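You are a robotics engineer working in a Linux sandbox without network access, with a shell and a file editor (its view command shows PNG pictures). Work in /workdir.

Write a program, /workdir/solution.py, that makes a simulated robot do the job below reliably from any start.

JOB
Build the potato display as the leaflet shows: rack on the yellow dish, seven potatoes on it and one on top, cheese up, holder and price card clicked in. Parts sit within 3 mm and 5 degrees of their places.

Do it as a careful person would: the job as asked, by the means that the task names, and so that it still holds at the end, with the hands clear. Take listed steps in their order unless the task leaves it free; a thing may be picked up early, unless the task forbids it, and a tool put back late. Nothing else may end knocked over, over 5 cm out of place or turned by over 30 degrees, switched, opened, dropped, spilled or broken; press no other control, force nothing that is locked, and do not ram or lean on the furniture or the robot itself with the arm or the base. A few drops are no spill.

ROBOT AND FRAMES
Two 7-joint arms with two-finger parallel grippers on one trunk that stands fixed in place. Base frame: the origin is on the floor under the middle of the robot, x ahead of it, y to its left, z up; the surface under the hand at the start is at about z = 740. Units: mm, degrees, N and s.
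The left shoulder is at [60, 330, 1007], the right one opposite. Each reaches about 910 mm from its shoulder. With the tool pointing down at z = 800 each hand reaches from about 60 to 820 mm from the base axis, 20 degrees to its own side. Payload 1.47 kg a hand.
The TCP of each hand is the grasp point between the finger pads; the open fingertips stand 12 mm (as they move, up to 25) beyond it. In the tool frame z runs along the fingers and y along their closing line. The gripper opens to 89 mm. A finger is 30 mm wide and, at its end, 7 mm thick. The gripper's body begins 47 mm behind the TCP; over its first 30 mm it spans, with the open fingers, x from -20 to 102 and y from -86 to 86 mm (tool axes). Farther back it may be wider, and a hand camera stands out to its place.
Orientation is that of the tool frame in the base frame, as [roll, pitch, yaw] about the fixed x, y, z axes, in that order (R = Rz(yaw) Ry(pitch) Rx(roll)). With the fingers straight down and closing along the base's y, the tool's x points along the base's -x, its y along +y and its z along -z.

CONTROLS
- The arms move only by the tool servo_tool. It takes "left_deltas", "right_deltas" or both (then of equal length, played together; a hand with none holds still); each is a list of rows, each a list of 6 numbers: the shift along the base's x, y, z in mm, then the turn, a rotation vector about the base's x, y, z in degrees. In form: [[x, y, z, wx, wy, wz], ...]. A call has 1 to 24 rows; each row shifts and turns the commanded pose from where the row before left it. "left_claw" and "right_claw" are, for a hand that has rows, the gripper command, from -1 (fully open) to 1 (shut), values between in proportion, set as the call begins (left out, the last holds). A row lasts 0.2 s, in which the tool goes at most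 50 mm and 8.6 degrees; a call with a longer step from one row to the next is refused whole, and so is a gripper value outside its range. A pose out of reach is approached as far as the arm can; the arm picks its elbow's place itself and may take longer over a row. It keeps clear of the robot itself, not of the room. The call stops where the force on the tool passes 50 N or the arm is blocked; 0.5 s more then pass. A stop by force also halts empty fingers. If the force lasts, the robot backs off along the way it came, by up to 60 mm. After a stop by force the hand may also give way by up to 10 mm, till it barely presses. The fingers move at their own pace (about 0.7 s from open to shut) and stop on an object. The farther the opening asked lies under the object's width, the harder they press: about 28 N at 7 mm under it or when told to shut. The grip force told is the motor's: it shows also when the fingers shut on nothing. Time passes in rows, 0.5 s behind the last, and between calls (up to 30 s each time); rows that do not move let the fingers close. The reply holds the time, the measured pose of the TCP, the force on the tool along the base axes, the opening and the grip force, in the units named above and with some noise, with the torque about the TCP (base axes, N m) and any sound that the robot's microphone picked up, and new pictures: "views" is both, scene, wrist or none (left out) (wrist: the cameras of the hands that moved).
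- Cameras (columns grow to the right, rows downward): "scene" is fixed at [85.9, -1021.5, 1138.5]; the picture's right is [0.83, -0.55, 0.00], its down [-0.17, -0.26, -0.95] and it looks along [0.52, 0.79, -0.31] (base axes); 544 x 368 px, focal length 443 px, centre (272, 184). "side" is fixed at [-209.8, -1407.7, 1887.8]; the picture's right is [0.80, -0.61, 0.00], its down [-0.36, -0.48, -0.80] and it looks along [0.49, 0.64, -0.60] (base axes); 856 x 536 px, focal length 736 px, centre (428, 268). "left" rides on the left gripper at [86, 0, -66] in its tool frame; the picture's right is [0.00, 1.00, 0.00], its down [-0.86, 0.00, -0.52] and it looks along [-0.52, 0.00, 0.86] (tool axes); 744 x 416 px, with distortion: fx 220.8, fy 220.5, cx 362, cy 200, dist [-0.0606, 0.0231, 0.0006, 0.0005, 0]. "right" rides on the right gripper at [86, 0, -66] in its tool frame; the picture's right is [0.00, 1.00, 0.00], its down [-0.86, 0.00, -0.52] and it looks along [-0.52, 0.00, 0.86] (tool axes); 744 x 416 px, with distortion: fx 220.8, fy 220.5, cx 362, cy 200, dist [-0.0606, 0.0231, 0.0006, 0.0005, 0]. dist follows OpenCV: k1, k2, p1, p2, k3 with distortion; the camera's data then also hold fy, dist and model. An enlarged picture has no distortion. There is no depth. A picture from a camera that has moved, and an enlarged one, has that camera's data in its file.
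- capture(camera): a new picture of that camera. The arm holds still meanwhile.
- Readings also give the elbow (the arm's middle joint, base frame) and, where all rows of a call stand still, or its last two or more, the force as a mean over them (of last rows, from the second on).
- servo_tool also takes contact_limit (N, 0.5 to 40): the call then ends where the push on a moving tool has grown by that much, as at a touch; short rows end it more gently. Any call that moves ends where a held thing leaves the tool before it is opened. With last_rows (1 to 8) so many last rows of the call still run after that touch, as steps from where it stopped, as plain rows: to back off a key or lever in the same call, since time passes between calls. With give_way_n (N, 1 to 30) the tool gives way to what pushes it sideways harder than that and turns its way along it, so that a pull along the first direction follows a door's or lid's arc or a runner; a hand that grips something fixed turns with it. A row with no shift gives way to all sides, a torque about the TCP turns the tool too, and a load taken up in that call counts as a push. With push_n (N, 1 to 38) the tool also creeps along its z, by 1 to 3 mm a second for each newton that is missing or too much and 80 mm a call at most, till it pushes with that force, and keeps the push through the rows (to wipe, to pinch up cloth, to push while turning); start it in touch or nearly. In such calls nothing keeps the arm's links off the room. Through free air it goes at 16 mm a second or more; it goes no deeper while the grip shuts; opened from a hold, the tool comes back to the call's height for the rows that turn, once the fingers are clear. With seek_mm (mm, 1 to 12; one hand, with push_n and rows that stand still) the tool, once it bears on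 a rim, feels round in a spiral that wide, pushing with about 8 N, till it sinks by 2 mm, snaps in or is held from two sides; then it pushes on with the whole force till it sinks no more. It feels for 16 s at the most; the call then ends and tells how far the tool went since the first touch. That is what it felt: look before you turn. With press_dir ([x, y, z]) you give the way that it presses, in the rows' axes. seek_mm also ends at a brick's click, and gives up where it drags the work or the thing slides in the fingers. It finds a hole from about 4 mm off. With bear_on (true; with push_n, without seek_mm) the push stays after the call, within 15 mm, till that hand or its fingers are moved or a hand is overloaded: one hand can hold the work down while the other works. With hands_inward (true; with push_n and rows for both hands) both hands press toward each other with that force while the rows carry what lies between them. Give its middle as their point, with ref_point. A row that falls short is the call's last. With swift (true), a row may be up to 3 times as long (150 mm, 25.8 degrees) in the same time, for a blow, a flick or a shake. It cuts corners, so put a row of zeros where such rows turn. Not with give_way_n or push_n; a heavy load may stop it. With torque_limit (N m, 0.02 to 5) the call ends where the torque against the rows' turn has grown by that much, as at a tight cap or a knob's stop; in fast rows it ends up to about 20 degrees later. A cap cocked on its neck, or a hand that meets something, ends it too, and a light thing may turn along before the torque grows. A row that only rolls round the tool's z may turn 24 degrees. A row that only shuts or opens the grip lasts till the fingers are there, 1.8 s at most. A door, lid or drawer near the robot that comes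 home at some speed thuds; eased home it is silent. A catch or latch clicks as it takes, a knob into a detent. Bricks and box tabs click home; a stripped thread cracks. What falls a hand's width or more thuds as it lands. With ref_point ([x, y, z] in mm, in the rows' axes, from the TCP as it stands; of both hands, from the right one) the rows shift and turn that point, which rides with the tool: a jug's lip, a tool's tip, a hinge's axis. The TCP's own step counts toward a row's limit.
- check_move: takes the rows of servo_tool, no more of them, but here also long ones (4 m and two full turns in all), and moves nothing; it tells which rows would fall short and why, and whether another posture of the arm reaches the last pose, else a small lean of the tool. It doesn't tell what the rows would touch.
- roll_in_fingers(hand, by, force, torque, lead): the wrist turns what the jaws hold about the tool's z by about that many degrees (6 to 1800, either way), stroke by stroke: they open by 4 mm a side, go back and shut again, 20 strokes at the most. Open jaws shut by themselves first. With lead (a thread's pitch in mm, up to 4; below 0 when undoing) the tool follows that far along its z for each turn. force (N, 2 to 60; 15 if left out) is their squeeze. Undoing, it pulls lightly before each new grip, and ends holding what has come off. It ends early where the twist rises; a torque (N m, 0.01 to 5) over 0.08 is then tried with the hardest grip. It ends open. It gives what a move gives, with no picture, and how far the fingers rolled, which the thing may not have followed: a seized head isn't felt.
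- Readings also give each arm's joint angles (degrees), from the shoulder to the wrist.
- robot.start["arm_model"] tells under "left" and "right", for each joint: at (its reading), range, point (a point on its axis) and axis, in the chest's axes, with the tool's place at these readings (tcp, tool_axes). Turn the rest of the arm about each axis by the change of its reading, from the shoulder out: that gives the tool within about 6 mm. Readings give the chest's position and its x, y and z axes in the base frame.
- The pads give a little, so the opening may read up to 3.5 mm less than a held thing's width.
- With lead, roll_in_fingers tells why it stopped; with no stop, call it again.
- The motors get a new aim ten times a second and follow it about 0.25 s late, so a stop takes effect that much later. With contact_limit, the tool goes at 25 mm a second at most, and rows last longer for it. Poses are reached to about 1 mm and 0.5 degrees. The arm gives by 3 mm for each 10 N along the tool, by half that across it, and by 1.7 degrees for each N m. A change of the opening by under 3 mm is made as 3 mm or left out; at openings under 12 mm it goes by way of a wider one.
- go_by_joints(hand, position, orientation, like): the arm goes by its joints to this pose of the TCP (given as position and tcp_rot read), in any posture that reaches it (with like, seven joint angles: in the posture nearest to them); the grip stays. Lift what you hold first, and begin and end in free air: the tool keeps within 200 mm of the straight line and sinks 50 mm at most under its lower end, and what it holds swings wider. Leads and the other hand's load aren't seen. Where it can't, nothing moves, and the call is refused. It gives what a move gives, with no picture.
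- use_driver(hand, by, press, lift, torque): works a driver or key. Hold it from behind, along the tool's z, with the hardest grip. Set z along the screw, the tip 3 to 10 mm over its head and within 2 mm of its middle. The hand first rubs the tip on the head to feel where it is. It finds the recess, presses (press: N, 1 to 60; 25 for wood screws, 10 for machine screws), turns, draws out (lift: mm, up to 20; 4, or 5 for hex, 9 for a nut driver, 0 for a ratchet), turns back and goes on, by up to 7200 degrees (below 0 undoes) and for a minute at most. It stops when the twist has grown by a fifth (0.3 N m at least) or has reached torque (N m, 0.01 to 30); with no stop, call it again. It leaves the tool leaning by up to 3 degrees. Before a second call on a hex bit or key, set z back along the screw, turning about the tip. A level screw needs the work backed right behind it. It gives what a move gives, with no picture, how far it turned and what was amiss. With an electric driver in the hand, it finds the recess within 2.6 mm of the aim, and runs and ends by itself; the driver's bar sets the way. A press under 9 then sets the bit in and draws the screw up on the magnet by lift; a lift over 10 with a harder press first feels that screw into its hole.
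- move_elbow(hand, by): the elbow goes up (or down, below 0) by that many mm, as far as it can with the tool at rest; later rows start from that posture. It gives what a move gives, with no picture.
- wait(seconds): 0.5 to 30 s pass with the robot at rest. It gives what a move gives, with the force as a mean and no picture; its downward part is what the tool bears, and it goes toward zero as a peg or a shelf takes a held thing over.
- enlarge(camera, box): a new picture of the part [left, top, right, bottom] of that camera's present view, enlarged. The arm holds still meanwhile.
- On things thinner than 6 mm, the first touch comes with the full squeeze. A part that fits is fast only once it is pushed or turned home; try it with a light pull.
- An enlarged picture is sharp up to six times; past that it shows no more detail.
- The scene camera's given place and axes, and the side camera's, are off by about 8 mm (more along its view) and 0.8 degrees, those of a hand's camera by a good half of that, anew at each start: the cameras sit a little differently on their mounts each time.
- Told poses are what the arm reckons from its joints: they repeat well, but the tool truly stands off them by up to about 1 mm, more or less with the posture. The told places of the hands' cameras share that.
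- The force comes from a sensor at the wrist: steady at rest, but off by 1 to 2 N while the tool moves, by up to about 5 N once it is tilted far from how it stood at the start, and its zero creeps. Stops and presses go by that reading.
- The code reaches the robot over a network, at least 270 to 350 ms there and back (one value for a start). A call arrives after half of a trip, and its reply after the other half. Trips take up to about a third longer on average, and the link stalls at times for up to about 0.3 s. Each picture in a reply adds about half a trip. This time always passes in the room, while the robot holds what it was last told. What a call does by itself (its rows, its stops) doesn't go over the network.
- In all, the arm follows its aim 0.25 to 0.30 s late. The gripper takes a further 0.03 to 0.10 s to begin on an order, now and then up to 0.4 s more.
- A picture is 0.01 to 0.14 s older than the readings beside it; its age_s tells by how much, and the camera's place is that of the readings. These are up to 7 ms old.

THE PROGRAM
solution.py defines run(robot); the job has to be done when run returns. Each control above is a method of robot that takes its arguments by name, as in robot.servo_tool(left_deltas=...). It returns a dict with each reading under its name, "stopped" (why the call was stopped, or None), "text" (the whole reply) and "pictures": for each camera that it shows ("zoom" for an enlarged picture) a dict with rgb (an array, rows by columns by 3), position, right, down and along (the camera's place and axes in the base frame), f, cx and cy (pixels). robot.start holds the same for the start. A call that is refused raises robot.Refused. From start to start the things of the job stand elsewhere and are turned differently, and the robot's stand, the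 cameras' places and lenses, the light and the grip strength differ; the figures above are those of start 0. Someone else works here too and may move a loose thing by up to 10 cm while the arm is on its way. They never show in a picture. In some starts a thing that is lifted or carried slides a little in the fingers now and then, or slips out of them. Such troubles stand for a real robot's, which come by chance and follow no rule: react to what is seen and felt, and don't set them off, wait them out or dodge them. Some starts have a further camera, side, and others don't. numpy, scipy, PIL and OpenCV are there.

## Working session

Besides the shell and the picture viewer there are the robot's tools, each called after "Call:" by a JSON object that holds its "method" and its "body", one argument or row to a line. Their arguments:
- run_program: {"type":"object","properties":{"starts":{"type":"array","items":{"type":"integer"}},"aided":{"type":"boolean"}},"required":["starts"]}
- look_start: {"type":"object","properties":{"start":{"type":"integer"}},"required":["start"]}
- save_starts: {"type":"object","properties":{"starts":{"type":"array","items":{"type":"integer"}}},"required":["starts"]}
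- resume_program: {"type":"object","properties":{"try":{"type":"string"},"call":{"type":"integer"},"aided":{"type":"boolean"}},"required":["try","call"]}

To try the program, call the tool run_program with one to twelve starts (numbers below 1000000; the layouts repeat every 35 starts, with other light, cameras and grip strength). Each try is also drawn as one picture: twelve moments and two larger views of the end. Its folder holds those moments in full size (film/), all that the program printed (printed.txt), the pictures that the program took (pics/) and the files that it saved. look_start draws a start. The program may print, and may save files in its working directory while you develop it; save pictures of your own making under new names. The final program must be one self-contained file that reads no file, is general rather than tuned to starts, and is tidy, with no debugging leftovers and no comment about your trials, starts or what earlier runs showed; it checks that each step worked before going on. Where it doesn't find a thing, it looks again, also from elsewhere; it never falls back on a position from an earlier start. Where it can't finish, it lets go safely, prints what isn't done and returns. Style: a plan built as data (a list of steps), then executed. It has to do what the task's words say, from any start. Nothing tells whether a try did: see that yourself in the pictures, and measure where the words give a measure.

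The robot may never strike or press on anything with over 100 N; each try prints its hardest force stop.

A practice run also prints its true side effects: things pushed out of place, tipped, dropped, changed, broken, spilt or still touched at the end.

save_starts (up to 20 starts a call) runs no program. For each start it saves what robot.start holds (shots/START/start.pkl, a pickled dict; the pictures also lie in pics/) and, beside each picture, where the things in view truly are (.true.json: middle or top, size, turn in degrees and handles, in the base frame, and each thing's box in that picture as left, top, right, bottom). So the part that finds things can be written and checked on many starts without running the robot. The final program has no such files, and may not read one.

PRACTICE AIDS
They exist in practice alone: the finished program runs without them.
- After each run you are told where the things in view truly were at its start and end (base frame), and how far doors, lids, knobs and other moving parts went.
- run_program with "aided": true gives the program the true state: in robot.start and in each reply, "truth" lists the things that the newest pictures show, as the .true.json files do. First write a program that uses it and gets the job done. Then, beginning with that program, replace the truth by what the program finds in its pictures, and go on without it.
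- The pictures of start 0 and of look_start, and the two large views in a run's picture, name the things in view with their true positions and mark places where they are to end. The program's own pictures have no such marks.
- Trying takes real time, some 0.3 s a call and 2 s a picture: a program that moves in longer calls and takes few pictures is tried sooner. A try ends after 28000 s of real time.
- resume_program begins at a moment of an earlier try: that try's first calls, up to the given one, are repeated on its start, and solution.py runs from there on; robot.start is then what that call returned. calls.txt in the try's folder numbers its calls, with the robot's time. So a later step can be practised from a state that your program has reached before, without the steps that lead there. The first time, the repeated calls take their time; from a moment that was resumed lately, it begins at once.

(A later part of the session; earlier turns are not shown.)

```bash
cd /workdir/dev; sed -n 470,923p p6_job.py; cat p7_plan.py
```

```text
        hand.go(backed_off(hand.aim, 28, 14), step=10)
        hand.rise(self.height, step=25)
        hand.let_go(OPEN)

    def display(self):
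        """Balls that cover what stands up from the rack."""
        potatoes = [(x, y, z - 18, 32) for x, y, z in map(PLACES.get, self.filled)]
        return placed(self.rack, RACK_BALLS + potatoes + ([] if self.holder is None else SIGN_BALLS))

    def room_along(self, stroke):
        """How far the right hand stays from the display along some poses, and above the first and the last."""
        display = self.display()
        above = [shifted(pose, z=rise) for pose in (stroke[0], stroke[-1]) for rise in range(40, 241, 40)]
        return min(self.right.clearance(pose, display) for pose in [*stroke, *above])

    def right_bound(self):
        """How far to the right the table is known to go, by where the rack and the block have lain."""
        return min(self.table_edge, apply(self.block, BLOCK_ENDS)[:, 1].min())

    def block_goal(self, grip):
        """Where to draw the block to; if it can be, to where the sign will leave room for shoving it back."""
        hand, display, edge, sign = self.right, self.display(), self.right_bound(), placed(self.rack, SIGN_BALLS)

        def room_at(pose):
            return min(beyond_rim(self.dish, apply(pose, BLOCK_AND_HAND[:, :3])).min(),
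                       apply(pose, BLOCK_ENDS)[:, 1].min() - edge + 40,
                       hand.clearance(backed_off(pose @ grip, 28, 0), display) + 15)

        def serves(pose, margin, room):
            return self.handy(pose, margin) and hand.clearance(shove_on_block(hand, pose, pose)[0], sign) > room

        goals = (plan_draw(self.block, lambda pose: serves(pose, margin, room), room_at, slips)
                 for slips in (SQUARELY, ASLANT) for margin, room in ((24, 20), (24, -np.inf), (10, -np.inf)))
        return need(next((goal for goal in goals if goal is not None), None), 'there is no room to draw the block')

    def draw_block(self):
        """Draws the block nearer by the holder's stem, in two pulls where the first needs a flat hand."""
        hand, block = self.right, self.block
        manner = min(DRAW_GRIPS, key=lambda how: max(REACH - 5, hand.stretch(stem_grip(block @ HOLDER_STAND, *how))))
        way = arc(block, self.block_goal(stem_grip(HOLDER_STAND, *manner)), 8)
        if manner != DRAW_GRIPS[0]:
            near = [hand.stretch(stem_grip(pose @ HOLDER_STAND)) < 590 for pose in way] + [True]
            way = way[:near.index(True) + 1]
        holder = need(see_standing_holder(self.found, block), 'the holder is not seen in the block')
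        self.take_holder(holder, *manner)
        self.block_home = block if self.block_home is None else self.block_home
        grip = inv(block) @ hand.aim
        moved = hand.follow([pose @ grip for pose in way], contact_limit=15)
        self.block = upright(hand.aim @ inv(grip), BLOCK_Z)
        self.leave_holder()
        need(moved, 'the block sticks')

    def shove(self, way, width):
        """Pushes a thing with two fingertips that bear on its near side."""
        hand = self.right
        hand.travel(shifted(way[0], z=45), self.height, width=width)
        need(hand.push(way[0], 5, 6), 'the fingers met something on their way down')
        hand.follow(way[1:], contact_limit=30)
        hand.go(backed_off(hand.aim, 15, 10), step=10)
        hand.rise(self.height, width=OPEN)

    def block_back(self):
        if self.block_home is None:
            return True
        self.find_block()
        return (apart(self.block, self.block_home) < 35 + 2 * self.attempt
                and angle_between(self.block, self.block_home) < 20)

    def return_block(self):
        """Shoves the block as near to its home as lets the hand stay clear of the display, or else drags it."""
        def cost(home):
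            crowding = max(0, 45 - self.room_along(shove_on_block(self.right, self.block, home)))
            return apart(home, self.block_home) + angle_between(home, self.block_home) + 4 * crowding

        home = min(nearby(self.block_home, x=(18, 18), y=(18, 18), yaw=(12, 6)), key=cost)
        aside, ahead, _ = apply(inv(self.block), home[:3, 3])
        way = shove_on_block(self.right, self.block, home)
        if ahead > abs(aside) / 2 and self.room_along(way) > 5:
            self.shove(way, OPEN)
        else:
            home = self.block_home @ level(0, -15, 0)
            spots = drag_spots(self.block, home)
            self.drag(apply(self.block, spots), apply(home, spots))
        self.block = home

    def dish_back(self):
        return self.dish_home is None or (self.find_dish() and apart(self.dish, self.dish_home) < 35)

    def return_dish(self):
        self.shove(plan_shove(self.right, self.dish, self.dish_home, (0, -DISH_HALF - 16, -6), (30,)), 60)
        self.dish = self.dish_home

    # ---- the holder and the card

    def push_home(self, goal, force, feeling):
        """Pushes what is held down, feeling for its mouth if asked; True where it snaps in or withstands a pull."""
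        hand = self.right
        if hand.push(shifted(goal, z=-5), 1.5, force) and not hand.heard_snap and hand.read('contact_force')[2] < 3:
            hand.push(shifted(goal, z=-14), 1.5, force)
        if feeling and not hand.heard_snap and hand.pose[2, 3] > goal[2, 3] + 4 and hand.holds:
            hand.send([[0] * 6] * 2, push_n=force, seek_mm=4, press_dir=[0, 0, -1])
            hand.aim = hand.pose
        return hand.heard_snap or (hand.pose[2, 3] < goal[2, 3] + 4 and hand.is_fast())

    def click_in(self, name, seat, line_up, depth, force):
        """Clicks what is held into its seat; while it is above the mouth, the cameras line it up first."""
        hand = self.right
        hand.heard_snap = False
        self.begun.add(name)
        for attempt in range(4):
            if (hand.aim @ hand.load)[2, 3] > seat()[2, 3] + depth:
                line_up(depth)
            goal = hand.carrying_to(seat())
            if hand.heard_snap or self.push_home(goal, force, feeling=attempt > 0):
                self.clicked.add(name)
                return
            need(hand.holds, f'the {name} has left the fingers')
            hand.go(shifted(hand.aim, z=goal[2, 3] + depth + 9 - hand.aim[2, 3]), step=5)
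        raise Trouble(f'the {name} does not click in')

    def is_home(self, name, pose, seat, shift, angle):
        return name in self.clicked and self.close_enough(pose, seat, shift, angle) and pose[2, 3] < seat[2, 3] + 3

    def holder_seat(self):
        return upright(self.rack) @ HOLDER_SEAT

    def holder_sits(self):
        if 'holder' not in self.begun or self.right.holds:
            return False
        need(self.find_rack_on_dish(), 'the rack is not seen on the dish')
        seat = self.holder_seat()
        for height in (170, 240):
            self.holder = see_set_holder(self.overhead(seat @ level(0, 0, 125), height, 60), seat)
            if self.holder is not None:
                break
        return self.is_home('holder', self.holder, seat, 4, 4)

    def line_up_holder(self, depth):
        """Measures the holder in the fingers where its grey tip shows against a potato, and brings it over the socket."""
        hand = self.right
        for _ in range(3):
            hand.go(hand.carrying_to(self.place('back right') @ level(0, 6, 18)), step=15)
            expected = hand.pose @ hand.load
            wide, close = hand.picture(), hand.close_up(expected[:3, 3], 30)
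            looks = [(wide, bar_model(wide, expected), blackness(wide)), (close, tip_model(close, expected), greyness)]
            hand.seen_holding(see_outline(looks, hand.slid((6, 1.5), (10, 1)), AXES, least=0.4), 'holder')
            hand.go(shifted(hand.carrying_to(self.holder_seat()), z=58), step=15)
            hand.settle(shifted(hand.carrying_to(self.holder_seat()), z=depth + 6))
            wide, expected = hand.picture(), hand.pose @ hand.load
            self.confirm_rack(wide, FLAT, RACK_REAR)
            look = wide, bar_model(wide, expected), blackness(wide)
            again = see_outline([look], hand.slid((6, 1.5), (0, 1)), ('y', 'z'), least=0.4)
            if again is not None and norm(again[:3, 3] - expected[:3, 3]) < 1.3:
                break
            hand.go(shifted(hand.aim, z=28), step=15)

    def bring_holder(self):
        """Takes the holder from the block, or from where it has fallen, and carries it over the rack."""
        hand = self.right
        if not hand.holds:
            need(self.find_rack_on_dish(), 'the rack is not seen on the dish')
            standing = see_standing_holder(self.find_block(), self.block)
            if standing is None:
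                self.pick_up_holder()
            else:
                self.take_holder(standing)
            hand.go(shifted(hand.aim, z=35), step=8)
        over = hand.carrying_to(self.place('back right'))
        hand.travel(shifted(over, z=25), over[2, 3] + 44, step=30)

    def set_holder(self):
        """Clicks the holder into the rack; one that already stands in the socket is taken there."""
        if self.holder is None or self.right.holds:
            self.bring_holder()
        else:
            self.take_holder(self.holder)
        self.height = 990
        self.click_in('holder', self.holder_seat, self.line_up_holder, SOCKET[2], 16)
        self.leave_holder()

    def watch_sign(self):
        """A picture of the holder's bar and the card from the left hand."""
        bar = apply(self.holder, (0, 0, 150))
        toward = self.left.bearing(self.holder) + 12
        eyes = [self.left.eye_at(bar - turn('z', toward) @ (back, 0, -130), toward + 188, -15)
                for back in range(280, 540, 20)]
        pose = self.left.easiest(eyes, REACH - 30)
        if apart(self.left.aim, pose) > 10:
            if not self.right.holds:
                self.park(self.right)
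            self.left.travel(pose, self.height)
        return self.left.close_up(bar, 75)

    def bar_in(self, view, box):
        """The holder as the left hand sees it."""
        look = view, holder_model(view, self.holder, 95, box), lightness
        guesses = nearby(self.holder, x=(9, 1.5), z=(9, 1.5))
        return need(see_outline([look], guesses, UPRIGHT), 'the holder is not where it was')

    def card_seat(self):
        return self.holder @ CARD_SEAT

    def line_up_card(self, depth):
        """Measures the card against the bar in one picture, so that what the left arm is off drops out."""
        hand, seat = self.right, self.card_seat()
        for _ in range(4):
            hand.pause()
            view = self.watch_sign()
            bar = self.bar_in(view, BAR)
            card = see_card_at_bar(view, bar, hand.slid((10, 2), (12, 1.5)), (0, 55))
            hand.seen_holding(None if card is None else self.holder @ inv(bar) @ card, 'card')
            hover = shifted(hand.carrying_to(seat), z=depth + 15)
            lined_up = apart(hand.pose @ hand.load, seat) < 0.6 and angle_between(hand.pose, hover) < 0.8
            hand.settle(hover)
            if lined_up:
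                break

    def card_sits(self):
        if 'card' not in self.begun or self.right.holds:
            return False
        view = self.watch_sign()
        bar = self.bar_in(view, BAR_FRONT)
        card = see_card_at_bar(view, bar, nearby(bar @ CARD_SEAT, x=(4, 2), z=(12, 2), pitch=(6, 3)), (18, 71))
        self.card = None if card is None else self.holder @ inv(bar) @ card
        return self.is_home('card', self.card, self.card_seat(), 2.5, 3)

    def take_card(self, card):
        """Takes a standing card by its upper edge; if it stands in the block, after a last look at that."""
        hand = self.right
        grip = card_grip(card, self.card_tilt(card)[0])
        hand.travel(shifted(grip, z=35), self.height, width=24)
        if card[2, 3] < BLOCK_Z:
            view = hand.picture()
            edges = block_model(view, self.block)
            look = view, edges[edges[:, 0] < 0], woodiness
            block = see_outline([look], nearby(self.block, x=(9, 3), y=(9, 3)), FLAT, gap=3, least=0.3)
            self.last_look('block', block is not None and apart(block, self.block) < 8)
        hand.settle(shifted(grip, z=25))
        need(hand.push(grip, 5, 4), 'the fingers met the card on their way down')
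        hand.take(card, 0.8, 3.5, 'card')

    def bring_card(self):
        """Takes the card from the block, or from where it has fallen, and carries it over the holder."""
        hand = self.right
        if not hand.holds:
            standing = see_standing_card(self.find_block(), self.block)
            if (standing is None or tilt_of(standing) > 1) and self.find_fallen('card'):
                self.pick_up_card()
            else:
                self.take_card(need(standing, 'the card is not to be seen'))
                hand.go(shifted(hand.aim, z=45), step=8)
        above = shifted(self.card_seat(), z=30)
        if apart(hand.aim @ hand.load, above) > 60:
            besides = [hand.carrying_to(above @ level(130, -back, 0)) for back in range(0, 121, 30)]
            beside = hand.easiest(besides, REACH - 10)
            hand.rise(beside[2, 3], step=25)
            hand.go(beside, step=30)
        hand.go(hand.carrying_to(above), step=20)

    def set_card(self):
        """Clicks the card into the holder; one that already stands in the slot is taken there."""
        hand = self.right
        if self.card is None or hand.holds:
            self.bring_card()
        else:
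            self.take_card(self.card)
        self.height = 1045
        self.click_in('card', self.card_seat, self.line_up_card, BAR[1][2] - CARD_SEAT[2, 3], 10)
        hand.let_go(30)
        hand.go(shifted(hand.aim, *self.holder[:3, :3] @ (50, -5, 40)), step=15)
        hand.let_go(OPEN)

    # ---- a holder or card that has fallen

    def find_fallen(self, name):
        """Whether the holder or the card is found lying on the table; the search begins where it was last left."""
        def spot(view):
            poses = spot_holder(view) if name == 'holder' else spot_cards(view, self.block)
            return [pose for pose in poses
                    if beyond_rim(self.dish, pose[:3, 3]) > 0 and pose[1, 3] > self.right_bound() - 160]

        see = see_lying_holder if name == 'holder' else see_lying_card
        for guess in self.candidates(self.fallen.get(name), spot, 920, 215):
            self.fallen[name] = see(self.overhead(guess, 330, 110), guess, self.block)
            if self.fallen[name] is not None:
                self.block_home = self.block if self.block_home is None else self.block_home
                return True
        return False

    def room_on_table(self, pose):
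        """How much room the right hand has with its fingertips down on the table; below zero where it cannot go."""
        hand, fingers = self.right, apply(pose, list(itertools.product((-15, 15), (-24, 0, 24), (25, 10))))
        balls = np.r_[self.display(), placed(self.block, BLOCK_BALLS)]
        return min(beyond_block(self.block, fingers).min(), hand.clearance(pose, balls),
                   REACH + 8 - hand.stretch(shifted(pose, z=20)), 160 - hand.wrist_turn(pose))

    def take_lying_holder(self, grip):
        """Lowers the open fingers astride the holder till they touch, and shuts them just above that."""
        hand = self.right
        hand.travel(hand.under(grip, grip[2, 3] + 40), self.height, width=32)
        hand.settle(hand.aim)
        need(not hand.push(shifted(grip, z=-6), 3, 3), 'the fingers do not find the table')
        hand.settle(shifted(hand.pose, z=0.8))
        lying = upright(self.fallen['holder'], TABLE_Z + 4 + hand.pose[2, 3] - grip[2, 3])
        hand.take(lying @ HOLDER_LYING, 8, 19, 'holder')

    def pick_up_holder(self):
        """Takes a fallen holder by its neck; one that cannot be taken so is first laid where it can."""
        def room_at(lying):
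            parts = apply(lying, [(-49, 0, 0), (49, 0, 0), (0, -123, 0)])
            grips = neck_grip(lying), hand.carrying_to(lying @ HOLDER_LYING)
            room = min(beyond_block(self.block, parts).min() - 10, beyond_rim(self.dish, parts).min() - 10,
                       parts[:, 1].min() - self.right_bound() + 40, *map(self.room_on_table, grips))
            strain = sum(0.05 * hand.wrist_turn(grip) + 0.1 * max(0, 380 - hand.stretch(grip)) for grip in grips)
            return min(room, 20) - strain

        hand = self.right
        for _ in range(4):
            need(self.find_fallen('holder'), 'the holder is not to be seen')
            lying = self.fallen['holder']
            if tilt_of(lying) < 5 and lying[2, 3] < TABLE_Z + 12 and self.room_on_table(neck_grip(lying)) > 5:
                self.take_lying_holder(neck_grip(lying))
                hand.source = self.block @ HOLDER_STAND
                return
            grips = [grip for grip in lying_grips(lying) if self.room_on_table(grip) > -10]
            need(len(grips) > 0, 'the holder has fallen out of reach')
            grips.sort(key=lambda grip: -min(self.room_on_table(grip), 8))
            self.take_lying_holder(grips[self.attempt % len(grips)])
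            goal = max((level(x, y, TABLE_Z + 5, yaw) for x, y in OPEN_GROUND for yaw in range(-240, 1, 20)), key=room_at)
            hand.travel(shifted(hand.carrying_to(goal @ HOLDER_LYING), z=30), 900, step=25)
            hand.push(shifted(hand.aim, z=-35), 3, 3)
            self.fallen['holder'] = goal
            hand.let_go(32)
            hand.withdraw(self.height)
        raise Trouble('the holder does not come to lie where it can be taken')

    def drag(self, spots, goals, spin=0):
        """Presses the fingertips on the first spot that it can drag to its goal; parted ones also turn the thing."""
        def feasible(stroke):
            return max(map(hand.stretch, stroke)) < REACH + 8 and self.room_along(stroke) > 5

        hand = self.right
        facing = hand.bearing(level(*spots[0]))
        manners = ((0, spin), (0, 0), (20, 0), (35, 0), (50, 0))
        strokes = ((fingertips_on(spot, facing + aside - twirl / 2, tilt),
                    fingertips_on(goal, facing + aside + twirl / 2, tilt))
                   for spot, goal in zip(spots, goals) for tilt, twirl in manners for aside in (0, -30, 30, -60, 60))
        start, end = need(next(filter(feasible, strokes), None), 'what is to be dragged lies out of reach')
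        hand.travel(hand.under(start, start[2, 3] + 25), self.height, width=20 if spin else 0)
        need(not hand.push(shifted(start, z=-10), 3, 3), 'the fingers find nothing to drag')
        end[2, 3] = hand.aim[2, 3]
        hand.follow(hand.path(end, 5, 4, (0, 0, 0)), push_n=8, press_dir=[0, 0, -1], contact_limit=20)
        hand.aim = hand.pose
        hand.withdraw(self.height)

    def drag_card(self, card, stop, spin):
        """Drags the card toward a stop; it follows most of the way and part of the turn."""
        def bother(spot):
            return 0.002 * spot @ way - min(beyond_block(self.block, spot), 50)

        way = (stop - card[:3, 3]) * (1, 1, 0)
        way *= min(1.1, 110 / norm(way))
        spots = [spot for radius in (16, 28) for spot in sorted(apply(card, ring((0, 0, 1), radius)), key=bother)]
        self.drag(spots, spots + way, np.clip(spin / 0.6, -90, 90))
        self.fallen['card'] = shifted(card, *0.8 * way)

    def free_card(self, card):
        """Drags the block from under a card that leans on it."""
        along, uphill = apply(inv(self.block), card[:3, 3])[0], -card[:3, 2] * (1, 1, 0) / norm(card[:2, 2])
        spots = apply(self.block, [(x, 0, 0) for x in sorted(range(-100, 101, 10), key=abs) if abs(x - along) > 80])
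        self.drag(spots, spots + 28 * uphill)
        self.block = shifted(self.block, *25 * uphill)
        self.find_block()

    def pinch_card(self, card, tilt, edge):
        """Takes a card that juts over the table's front edge by its faces, with a level hand."""
        hand, card = self.right, upright(card, TABLE_Z + 2) @ CARD_LYING
        grip = card_grip(card, tilt)
        foremost = apply(inv(edge) @ grip, [(15, 0, 25), (-15, 0, 25)])[:, 0].max()
        grip = shifted(grip, *edge[:3, 0] * min(0, -3 - foremost))
        upper, lower = edge @ tool((100, 0, 260), -90), grip @ level(0, 0, -30)
        hand.travel(upper, self.height, width=24)
        posture = list(hand.read('joint angles'))
        try:
            hand.swing(shifted(lower, z=200), LEVEL_POSTURE)
            hand.go(lower, step=15)
            hand.settle(lower)
            need(hand.push(grip, 4, 4), 'the fingers met something on their way to the card')
            hand.take(card, 0.8, 3.5, 'card')
            hand.source = self.block @ CARD_STAND
        finally:
            hand.withdraw(TABLE_Z + 200)
            hand.swing(upper, posture)

    def pick_up_card(self):
        """Drags a fallen card to the table's front edge, turning it on the way, and takes it there."""
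        def room_at(points):
            return np.min([beyond_block(self.block, points) - 62, beyond_rim(self.dish, points) - 100,
                           points[:, 1] - rightmost, 865 - norm(points[:, :2] - hand.shoulder[:2], axis=1)], 0)

        hand, tilt = self.right, min(self.card_tilts(self.rack), default=55)
        hand.travel(hand.eye_at(EDGE_VIEW, 0, 0), self.height, width=OPEN)
        edge = need(see_table_edge(hand.picture()), 'the table\'s edge is not to be seen')
        rightmost = min(edge[1, 3], self.right_bound()) - 20
        for _ in range(25):
            card = self.fallen['card']
            x, y, _ = apply(inv(edge), card[:3, 3])
            spin = wrap(yaw_of(edge) + 120 - tilt - yaw_of(card))
            if tilt_of(card) > 10 and beyond_block(self.block, card[:3, 3]) < 55:
                self.free_card(card)
            elif x > 160 or abs(y) > 20 or abs(spin) > (15 if x < 60 else 8):
                lane, corners = apply(edge, (210 if x < 140 else 100, 0, 0)), apply(self.block, ROUND_BLOCK)
                self.drag_card(card, plan_route(upright(card, TABLE_Z)[:3, 3], lane, corners, room_at), spin)
            elif x > 14:
                self.drag_card(card, apply(edge, (max(10, x / 4), 0, 0)), spin)
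            else:
                return self.pinch_card(card, tilt, edge)
            need(self.find_fallen('card'), 'the card is not to be seen')
        raise Trouble('the card does not come to the table\'s edge')

    # ---- ending a step

    def hands_clear(self):
        return all(not hand.holds and apart(hand.aim, PARKING[hand.name]) < 5 for hand in (self.left, self.right))

    def clear_hands(self):
        self.recover()
        self.park(self.left)
        self.park(self.right)

    def put_back(self, hand):
        """Sets what a hand holds down where it was taken; what is fast stays where it is."""
        if not hand.is_fast():
            source = hand.carrying_to(hand.source)
            hand.travel(hand.under(source, source[2, 3] + 40), self.height)
            hand.push(shifted(source, z=-1), 3, 5)
            need(hand.pose[2, 3] < source[2, 3] + 5, 'something is in the way')
        hand.let_go(hand.load_width + 14)

    def recover(self, for_good=False):
        """Puts what is held back and raises both hands; for good, what cannot be put back is set down where it is."""
        for hand in (self.left, self.right):
            hand.ease_off()
            if hand.holds:
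                with contextlib.suppress(Trouble):
                    self.put_back(hand)
            if hand.holds and for_good:
                hand.push(shifted(hand.aim, z=TABLE_Z + 25 - hand.aim[2, 3]), 5, 3)
                hand.let_go(hand.load_width + 14)
            if not hand.holds and (hand.load is not None or hand.read('width') < 10):
                hand.let_go(hand.read('width') + 20)
            hand.withdraw(self.height)
            if not hand.holds:
                hand.let_go(OPEN)


# ---------------------------------------------------------------- the plan

Step = collections.namedtuple('Step', 'name check action details tidying', defaults=((), False))

LOWER_PLACES = [name for name in PLACES if name != 'top']
PLAN = [
    Step('potatoes found', Job.tray_known, Job.look_for_tray),
    *(Step(f'{name} camera calibrated', Job.camera_known, Job.calibrate, (name,)) for name in ('left', 'right')),
    Step('dish within reach', Job.dish_in_reach, Job.draw_dish),
    Step('rack on the dish', Job.rack_sits, Job.set_rack),
    Step('block within reach', Job.block_in_reach, Job.draw_block),
    *(Step(f'{name} potato on the rack', Job.potato_sits, Job.set_potato, (name,)) for name in LOWER_PLACES),
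    *(Step(f'{name} potato still in place', Job.potato_sits, Job.set_potato, (name,)) for name in LOWER_PLACES[:-1]),
    Step('potato on top', Job.potato_sits, Job.set_potato, ('top',)),
    Step('block still within reach', Job.block_in_reach, Job.draw_block),
    Step('holder clicked in', Job.holder_sits, Job.set_holder),
    Step('price card clicked in', Job.card_sits, Job.set_card),
    Step('block back in its place', Job.block_back, Job.return_block, tidying=True),
    Step('dish back in its place', Job.dish_back, Job.return_dish, tidying=True),
    Step('hands clear', Job.hands_clear, Job.clear_hands, tidying=True),
]


def carry_out(job, step, troubles):
    """Acts and checks until a step has worked or its attempts are spent."""
    for attempt in range(ATTEMPTS + 1):
        job.attempt = max(0, attempt - 1)
        try:
            if step.check(job, *step.details):
                return True
            if attempt < ATTEMPTS:
                step.action(job, *step.details)
        except troubles as trouble:
            print(f'{step.name}: {trouble}')
            with contextlib.suppress(*troubles):
                job.recover()
    with contextlib.suppress(*troubles):
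        job.recover(for_good=True)
    return False


def run(robot):
    job, troubles, undone = Job(robot), (Trouble, robot.Refused, ValueError, cv2.error), []
    for step in PLAN:
        if (undone and not step.tidying) or not carry_out(job, step, troubles):
            undone.append(step.name)
    print('Not done: ' + '; '.join(undone) if undone else 'The potato display is built.')
```

```bash
cd /workdir/dev; cat p5_hand.py; cat p0_head.py; cat lay.py | head -40; cat /tmp/l3.py
```

```text
# ---------------------------------------------------------------- the hands

class Trouble(Exception):
    """Something did not go as it should."""


def need(value, complaint):
    """Passes a result on, unless it is missing or false."""
    if value is None or value is False or value is np.False_:
        raise Trouble(complaint)
    return value


def tool(point, facing, tilt=0):
    """A tool pose: its camera's side faces that way, and its fingers lean that way from straight down."""
    return frame(turn('z', facing) @ turn('y', -tilt) @ np.diag([1.0, -1.0, -1.0]), point)


def facing_of(pose):
    return np.degrees(np.arctan2(pose[1, 0] + pose[0, 1], pose[0, 0] - pose[1, 1]))


class Hand:
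    """One arm with its gripper, its camera and what it holds."""

    def __init__(self, robot, name):
        self.robot, self.name, self.reply = robot, name, robot.start
        self.aim = self.pose
        model = robot.start['arm_model'][name]
        self.shoulder_sense = np.sign(model['axis'][0][2])
        self.wrist_sense = np.sign(np.dot(model['axis'][6], model['tool_axes'][2]))
        self.shoulder = np.array(SHOULDERS[name], float)
        self.lens = View(robot.start['pictures'][name])
        self.camera = inv(self.pose) @ self.lens.told
        self.mount = np.eye(4)
        self.load = self.source = self.load_width = None
        self.heard_snap = False

    def read(self, key):
        return self.reply[self.name + '_' + key]

    @property
    def pose(self):
        return frame(Rotation.from_euler('xyz', self.read('tcp_rot'), degrees=True).as_matrix(), self.read('position'))

    @property
    def holds(self):
        return self.load is not None and 0.85 * self.load_width - 0.6 < self.read('width') < self.load_width + 12

    @property
    def twist(self):
        """How far the upper arm is turned about its length, or the forearm beyond what a leaning hand needs."""
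        angles = np.abs(self.read('joint angles'))
        return max(angles[2], angles[4] - 30)

    def bearing(self, pose):
        x, y = pose[:2, 3] - self.shoulder[:2]
        return np.degrees(np.arctan2(y, x))

    def wrist_turn(self, pose):
        return abs(wrap(self.bearing(pose) - facing_of(pose)))

    def stretch(self, pose):
        """How far the wrist joint is from the shoulder at a tool pose."""
        offset = apply(inv(pose), self.shoulder) + (0, 0, WRIST[1])
        return np.hypot(offset[2], norm(offset[:2]) - WRIST[0])

    def clearance(self, pose, balls):
        """How far the hand and its wrist stay from some balls (rows of x, y, z and radius) at a tool pose."""
        toward = apply(inv(pose), self.shoulder)[:2]
        body = np.array(HAND_BALLS + [(*(WRIST[0] * toward / norm(toward)), -WRIST[1], 65)])
        return (norm(apply(pose, body[:, :3])[:, None] - balls[:, :3], axis=-1) - body[:, 3:] - balls[:, 3]).min()

    def easiest(self, poses, ease=EASY_REACH):
        """The first pose that is reached with ease, else the one that stretches the arm least."""
        return min(poses, key=lambda pose: max(ease, self.stretch(pose)))

    def send(self, rows, width=None, **options):
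        if width is not None:
            options[self.name + '_claw'] = float(np.clip(1 - 2 * width / OPEN, -1, 1))
        self.reply = self.robot.servo_tool(**{self.name + '_deltas': np.array(rows, float).tolist()}, **options)
        self.heard_snap = self.heard_snap or 'snap' in self.reply['text']
        if self.reply['stopped']:
            self.aim = self.pose
        return not self.reply['stopped']

    def path(self, goal, step, spin, pivot):
        """Poses from the present aim to the goal: the pivot goes straight, the wrist the way that its range allows."""
        swing = wrap(facing_of(goal) - facing_of(self.aim))
        wrist = self.wrist_sense * self.read('joint angles')[6] + wrap(self.bearing(goal) - self.bearing(self.aim))
        if abs(wrist - swing) > 165 and abs(swing) > 20:
            swing = min(swing, swing - np.sign(swing) * 360, key=lambda s: abs(wrist - s))
        axes = self.aim[:3, :3]
        lean = Rotation.from_matrix(turn('z', -swing) @ goal[:3, :3] @ axes.T).as_rotvec(degrees=True)
        start, end = apply(self.aim, pivot), apply(goal, pivot)
        count = int(np.ceil(max(1, norm(end - start) / step, (abs(swing) + norm(lean)) / spin)))
        return [frame(turn('z', swing * part) @ Rotation.from_rotvec(lean * part, degrees=True).as_matrix() @ axes,
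                      start + (end - start) * part) @ frame(origin=-np.array(pivot, float))
                for part in np.linspace(0, 1, count + 1)[1:]]

    def follow(self, poses, **options):
        """Goes through poses, a row for each; False where the arm was stopped."""
        rows = [[*(b[:3, 3] - a[:3, 3]), *Rotation.from_matrix(b[:3, :3] @ a[:3, :3].T).as_rotvec(degrees=True)]
                for a, b in zip([self.aim] + poses, poses)]
        if not all(self.send(rows[k:k + 24], **options) for k in range(0, len(rows), 24)):
            return False
        self.aim = poses[-1]
        return True

    def push(self, goal, step, force, **options):
        """Goes slowly toward a pose; False where it met that much resistance first."""
        need('leant on' not in self.reply['text'], f'the {self.name} arm touches something')
        return self.follow(self.path(goal, step, 2, (0, 0, 0)), contact_limit=force, **options)

    def go(self, goal, step=40, spin=8, pivot=(0, 0, 0), **options):
        """Goes straight to a pose in free air."""
        for _ in range(3):
            need(self.follow(self.path(goal, step, spin, pivot), **options), f'the {self.name} hand was stopped')
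            for _ in range(2):
                if norm(self.pose[:3, 3] - goal[:3, 3]) < 5 and angle_between(self.pose, goal) < 3:
                    return
                need(norm(self.read('contact_force')) < 15, f'the {self.name} hand has met something')
                self.pause()
            self.aim = self.pose
        raise Trouble(f'the {self.name} hand cannot get to where it should')

    def under(self, pose, height):
        """A pose raised to a height, or as far toward it as the arm reaches."""
        raised = [shifted(pose, z=rise) for rise in np.arange(height - pose[2, 3], 0, -10)]
        return self.easiest(raised + [pose], REACH)

    def rise(self, height, **options):
        if self.aim[2, 3] < height - 2:
            self.go(self.under(self.aim, height), **options)

    def drawn_in(self, pose, way):
        """A pose brought that much nearer to the shoulder."""
        return shifted(pose, *turn('z', self.bearing(pose)) @ (-way, 0, 0))

    def in_reach(self, pose):
        """A pose drawn in toward the shoulder as far as the arm's reach asks."""
        return self.easiest([self.drawn_in(pose, way) for way in range(0, 150, 5)], REACH)

    def aloft(self, pose, height):
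        """A pose that is at least at a height, drawn in as far as the arm's reach asks there."""
        return self.in_reach(shifted(pose, z=max(0, height - pose[2, 3])))

    def travel(self, goal, height, **options):
        """Goes up to a height, across, and down to the goal; nearer the shoulder where that way is out of reach."""
        self.rise(height, step=25)
        if self.aim[2, 3] < height - 20:
            self.go(self.aloft(self.aim, height), step=25)
        over = self.under(goal, height)
        stops = [self.aloft(goal, height), over] if over[2, 3] < height - 20 else [over]
        excess = max(map(self.stretch, self.path(stops[0], 40, 8, (0, 0, 0)))) - REACH - 12
        if excess > 0:
            stops = [self.drawn_in(pose, excess + 5) for pose in (self.aim, stops[0])] + stops
        for pose in stops:
            self.go(pose, **options)
        if self.aim[2, 3] > goal[2, 3]:
            self.go(goal, step=25)

    def withdraw(self, height):
        """Draws back along the fingers and up to a height, coming in toward the shoulder where reach asks for it."""
        back = self.aim @ level(0, 0, -30 if self.aim[2, 3] < height else 0)
        for pose in (self.in_reach(back), self.aloft(back, height)):
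            self.go(pose, step=15)

    def settle(self, goal):
        """Goes to a pose close by and takes out what the arm is off."""
        for _ in range(3):
            self.go(goal, step=10, spin=2)
            self.pause()
            if norm(self.pose[:3, 3] - goal[:3, 3]) < 0.4 and angle_between(self.pose, goal) < 0.25:
                break
            self.aim = self.pose

    def swing(self, goal, like=None):
        """Goes to a pose by the joints; unless a posture is given, the elbow ends over the line from shoulder to hand."""
        bearing = self.bearing(goal)
        wrist = self.wrist_sense * wrap(bearing - facing_of(goal))
        like = like or (self.shoulder_sense * bearing, -20, 0, 125, 0, 70, wrist)
        angles = Rotation.from_matrix(goal[:3, :3]).as_euler('xyz', degrees=True)
        self.reply = self.robot.go_by_joints(hand=self.name, position=goal[:3, 3].tolist(), orientation=angles.tolist(),
                                             like=[float(angle) for angle in like])
        self.aim = self.pose

    def pause(self):
        self.send([[0] * 6])

    def ease_off(self):
        """Stops aiming beyond where the hand is; an empty one also yields to what pushes it."""
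        self.pause()
        self.aim, push = self.pose, np.array(self.read('contact_force'))
        if not self.holds and norm(push) > 10:
            self.follow([shifted(self.aim, *15 * push / norm(push))])

    def take(self, thing, least, most, name):
        """Shuts the fingers on a thing whose width lies between two bounds."""
        self.send([[0] * 6] * 2, width=max(0, least - 8))
        need(least < self.read('width') < most, f'the fingers did not close on the {name}')
        self.load, self.source, self.load_width = inv(self.pose) @ thing, thing, self.read('width')
        self.load[1, 3] = (inv(self.aim) @ thing)[1, 3]

    def let_go(self, width):
        self.send([[0] * 6] * 2, width=width)
        self.load = None

    def is_fast(self):
        """Eases off what is held and pulls lightly on it; True where it does not come along."""
        self.follow([shifted(self.aim, z=max(0, self.pose[2, 3] - self.aim[2, 3]))])
        start = self.aim
        if self.push(shifted(start, z=12), 1, 3) or not self.holds:
            return False
        self.follow([start])
        return True

    def carrying_to(self, pose):
        """The tool pose that puts what is held at a pose."""
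        return pose @ inv(self.load)

    def slid(self, shift, pitch):
        """Poses that what is held may have slid to between the pads; each range is a span and a step."""
        return [pose @ self.load for pose in nearby(self.pose, x=shift, z=shift, pitch=pitch)]

    def seen_holding(self, pose, name):
        self.load = inv(self.pose) @ need(pose, f'the {name} is not seen in the fingers')

    def eye_at(self, point, facing, tilt):
        """The tool pose that puts the camera at a point."""
        pose = tool((0, 0, 0), facing, tilt)
        return shifted(pose, *(np.array(point) - (pose @ self.camera)[:3, 3]))

    def eye_on(self, point, distance, facing, tilt):
        """The tool pose from which the camera looks at a point."""
        along = (tool((0, 0, 0), facing, tilt) @ self.camera)[:3, 2]
        return self.eye_at(np.array(point) - distance * along, facing, tilt)

    def eye_over(self, point, height):
        """A tool pose from which the camera sees a point from that far above, clear of the fingers."""
        poses = [self.eye_at(point + (height * np.tan(np.radians(17 - tilt)), 0, height), 0, tilt)
                 for tilt in (0, 10, 20, 30)]
        return self.in_reach(self.easiest(poses))

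    def picture(self):
        self.pause()
        return View(self.robot.capture(camera=self.name)['pictures'][self.name], self.mount)

    def close_up(self, point, half):
        """An enlarged picture of what lies within that many millimetres of a point."""
        self.pause()
        camera = self.pose @ self.camera @ self.mount
        corners = np.array(point) + half * np.r_[np.eye(3)[:2], -np.eye(3)[:2]] @ camera[:3, :3].T
        pixels = self.lens.project(corners, camera)
        size = np.array(self.lens.rgb.shape[1::-1])
        low = np.clip(pixels.min(0), 0, size - 60)
        high = np.clip(pixels.max(0), low + 60, size)
        box = [int(value) for value in (*low, *high)]
        return View(self.robot.enlarge(camera=self.name, box=box)['pictures']['zoom'], self.mount)
"""Builds the potato display: rack on the dish, seven potatoes and one on top, holder and price card clicked in.

Everything is measured with the hand cameras, by fitting the parts' shapes to enlarged pictures. The right hand builds;
the left one hands over potatoes that lie too far off and watches the card go in. PLAN, at the end, lists the steps.
Poses are 4 x 4 matrices in the base frame; lengths are in millimetres, angles in degrees.
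"""
import collections
import contextlib
import itertools

import cv2
import numpy as np
from numpy.linalg import inv, norm
from scipy.ndimage import gaussian_filter1d
from scipy.optimize import least_squares
from scipy.spatial import cKDTree
from scipy.spatial.transform import Rotation

# The herb specks on a potato's cheese, in the axes that the potato has on the leaflet.
SPECKS = np.array([
    (-29.10, -10.43, 1.13), (-26.98, 4.61, -0.56), (-26.58, 1.42, -0.73), (-25.06, 10.02, -0.39),
    (-23.79, -14.21, -0.33), (-22.75, 10.89, -1.10), (-19.91, 16.21, 0.17), (-19.79, -10.53, -1.53),
    (-17.23, 1.25, -0.74), (-15.44, -18.29, -0.93), (-14.97, 5.33, -0.46), (-12.78, 13.59, -1.05),
    (-11.20, -21.28, 0.15), (-11.20, 17.04, 0.01), (-10.70, 3.22, -0.03), (-6.97, 11.25, -0.71),
    (-6.20, 7.87, 0.52), (-5.82, -12.51, -0.35), (-5.22, 12.42, -0.90), (-4.94, -7.53, 0.06),
    (-4.85, 10.79, -0.65), (-2.39, 18.46, -0.55), (-0.99, 16.00, -1.09), (-0.22, 13.31, -0.98),
    (3.14, -12.67, 0.07), (5.49, 18.26, -0.58), (6.74, -20.35, 0.75), (8.40, -6.05, 0.48),
    (10.96, 1.68, 0.94), (11.10, -1.01, 0.80), (11.66, -9.02, 0.01), (13.59, 11.51, -0.50),
    (15.22, -5.07, 0.64), (15.99, 2.47, 0.85), (18.25, 7.62, 0.10), (18.57, -6.66, 0.48),
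    (20.98, -9.88, 1.74), (23.60, -6.00, 1.64), (27.82, 0.50, 1.50),
])

POTATO_GRIP, POTATO_HALF, POTATO_Z = (-0.7, -1.6, -5), (33.5, 26.5), 784.5

# Where the leaflet puts each potato's cheese, in the rack's axes (y toward the holder's socket).
PLACES = {
    'back right': (48, 70, 40.5), 'back left': (-48, 70, 40.5),
    'right': (77, 0, 40.5), 'middle': (0, 0, 40.5), 'left': (-77, 0, 40.5),
    'front right': (48, -70, 40.5), 'front left': (-48, -70, 40.5),
    'top': (0, 0, 80.5),
}

# The parts' shapes in their own axes (a box is its lowest and highest corner), and their heights on the table.
TABLE_MIDDLE, TABLE_HALF, TABLE_Z = (600, -200), (420, 660), 740
DISH_HALF, SQUARENESS, RIM_Z = 135, 3.2, 811
RACK_HALF, PITCH, RACK_Z = 117.5, 235 / 19, 760
SOCKET = np.array([0, 108, 24])
BLOCK, BLOCK_Z = ((-115, -22, -28), (115, 22, 0)), 768
BAR = (-48.5, -4.5, 115), (48.5, 4.5, 131)
BAR_FRONT = (-48.5, -4.5, 115), (48.5, -4.2, 131)
STEM = (-6, -1.5, 0), (6, 1.5, 115)
CARD = (-45, -1, 0), (45, 1, 70)

# The arms: shoulders, the wrist joint's offset beside and behind the TCP, and how far that joint goes from the shoulder.
SHOULDERS = {'left': (60, 330, 1007), 'right': (60, -330, 1007)}
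WRIST = (76, 247)
REACH, EASY_REACH = 630, 555
LEVEL_POSTURE = (-103, 21, 0, 126, 48, 115, 113)
OPEN, HOOK_REACH = 88.7, 112
CAMERA_CORNERS = [(102, -25, -47), (102, 25, -47)]

# Balls (x, y, z, radius) that cover the hand and what it has to keep clear of.
HAND_BALLS = [(0, 55, -55, 32), (0, -55, -55, 32), (0, 0, -70, 40), (86, 0, -66, 25), (-35, 0, -115, 32),
              (0, 0, -150, 42), (0, 0, -200, 42), (0, 0, -260, 45)]
RACK_BALLS = [(117, 0, 15, 22), (-117, 0, 15, 22), (0, 108, 15, 12)]
SIGN_BALLS = [(x, 108, z, 8) for x in (-45, 0, 45) for z in (120, 155, 185)]
BLOCK_BALLS = [(x, 0, -22, 25) for x in range(-100, 101, 25)] + [(x, 0, 33, 18) for x in (28, 58, 88)]

# Where the cameras look from: over the table (with the hand's tilt), for the tray, and from the tray's middle.
VIEWPOINTS = [((600, -380, 1220), 26), ((680, -400, 1200), 15), ((580, -540, 1160), 10), ((620, -200, 1200), 20)]
LOOKOUTS = [(540, 150, 1130), (600, 60, 1100), (480, 260, 1130)]
TRAY_VIEWS = [(-45, 0, 430), (-170, -90, 400), (-130, 90, 400)]

# Facing, tilt, distance and sidestep of the views of one potato that calibrate a camera.
CALIBRATION_VIEWS = [(-80, 0, 150, 0), (0, 20, 190, 90), (0, 20, 280, 0), (0, 20, 190, -90), (80, 0, 150, 0)]

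# Spots that are searched for room: for a potato (from the tray's middle), the holder, and a hand at the table's edge.
FREE_SPOTS = [*itertools.product((-88, -44, 0), (-75, -37, 0, 37)),
              *itertools.product((-215, -265), (-60, -20, -100, 20, -140, 60))]
OPEN_GROUND = list(itertools.product(range(400, 601, 40), (-590, -540, -640)))
FREE_EDGE, EDGE_VIEW = (230, -635), (300, -635, 1020)

AXES = ('x', 'y', 'z', 'roll', 'pitch', 'yaw')
FLAT, UPRIGHT = ('x', 'y', 'yaw'), ('x', 'z', 'pitch')
ATTEMPTS = 6
from lib import *
LAY={}
for s in range(20):
    T=truth(s); g=lambda n:[t for t in T if t['name']==n][0]
    d=g('square yellow dish'); h=g('card holder'); c=g('cheese potato price card'); k=g('potato rack')
    LAY[s]=(*d['centre'][:2],d['yaw'],k['centre'][1],*((np.array(h['centre'])+c['centre'])/2)[:2],c['yaw'])
for s,d,ky,h,c,y in ((20,(615,-128,-92),-424,(900,-260),(857,-366),-112),(21,(617,-270,-90),-569,(838,-422),(895,-522),-61),(22,(615,-180,6),-516,(812,-412),(787,-525),-103),
 (23,(481,-173,-91),-500,(874,-282),(863,-397),-96),(24,(522,-179,93),-485,(931,-235),(873,-335),-121),(25,(590,-182,-89),-488,(842,-408),(856,-522),-83),
 (26,(656,-67,-80),-411,(879,-319),(932,-421),-63),(27,(593,-155,-173),-452,(863,-281),(915,-384),-64),(28,(590,-205,-96),-541,(849,-325),(896,-430),-66),(29,(680,-113,-89),-442,(878,-299),(919,-407),-70),
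 (30,(624,-153,-93),-504,(730,-466),(770,-574),-70),(31,(667,-220,-90),-556,(908,-390),(881,-502),-104),(32,(514,-163,-175),-518,(879,-372),(896,-486),-82),
 (33,(613,-114,-89),-429,(762,-358),(802,-466),-70),(34,(616,-238,-89),-533,(950,-300),(899,-404),-117)):
    LAY[s]=(*d,ky,*(np.add(h,c)/2),y)
class H(Hand):
    def __init__(s,n): s.shoulder=np.array(SHOULDERS[n],float); s.name=n
def job_for(L):
    j=Job.__new__(Job); j.left,j.right=H('left'),H('right'); j.filled=set(); j.begun=set(); j.attempt=0; j.block_home=None; j.holder=None; j.dish_home=None
    D=level(L[0],L[1],811,wrap(L[2],90)-90)
    way=0 if j.within_reach(D) else next(w for w in range(0,200,2) if j.within_reach(D@level(0,3-w,0)))
    j.dish=D@level(0,-way,0); j.rack=j.dish@RACK_SEAT; j.block=level(L[4],L[5],768,L[6]); j.table_edge=L[3]-140; j.pull=way
    return j
from lay import *
import sys,pickle
STAND={0:(0,0),1:(0,0),2:(50,-50),3:(50,0),6:(50,0),7:(0,50),8:(0,-50),9:(0,50),11:(0,50),18:(0,-100),20:(0,50),21:(0,-100),23:(50,50),24:(50,50),26:(50,100),27:(0,50),29:(50,50),31:(50,-50),33:(0,50),34:(50,0)}
def sample(rng):
    while True:
        a,b,c=rng.integers(35,size=3); st=np.array(STAND.get(c,(0,0)))
        D=np.array(LAY[a][:2])-STAND.get(a,(0,0))+rng.normal(0,12,2)+st
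        B=np.array(LAY[b][4:6])-STAND.get(b,(0,0))+rng.normal(0,14,2)+st
        ky=LAY[a][3]-LAY[a][1]+D[1]
        L=(*D,LAY[a][2]+rng.normal(0,3),ky,*B,rng.uniform(-125,-54))
        if norm(B)>1012 or D[0]>700: continue
        if beyond_rim(level(L[0],L[1],811,L[2]),apply(level(L[4],L[5],768,L[6]),outline(loop([(-115,-22,0),(115,-22,0),(115,22,0),(-115,22,0)]),20)[:,:3])).min()<40: continue
        return L
if __name__=='__main__':
  rng=np.random.default_rng(int(sys.argv[1]))
  for s in range(int(sys.argv[2])):
    L=sample(rng) if s else LAY[34]
    j=job_for(L); hand=j.right; block=j.block
    st=[round(hand.stretch(stem_grip(block@HOLDER_STAND,t))) for t in (30,45,60)]
    msg='handy'; t=time.time()
    if not j.handy(block):
        grip = inv(block) @ hand.easiest([stem_grip(block @ HOLDER_STAND, tilt) for tilt in (30, 45, 60)], REACH - 10)
        try:
            g=j.block_goal(grip); A=arc(block,g,10); gap=inv(block)@A[0]; slip=gap[0,3]/-gap[1,3]
            msg=show(g)[:-10]+' way %.0f slip %.2f %s'%(apart(g,block),slip,'ASLANT' if abs(slip)>0.4 else '')
        except Trouble as e: msg='NOROOM'
    print(s,np.round(L).astype(int).tolist(),'pull',j.pull,st,'FAR' if min(st)>664 else '',msg,'%.1fs'%(time.time()-t),flush=True)
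```

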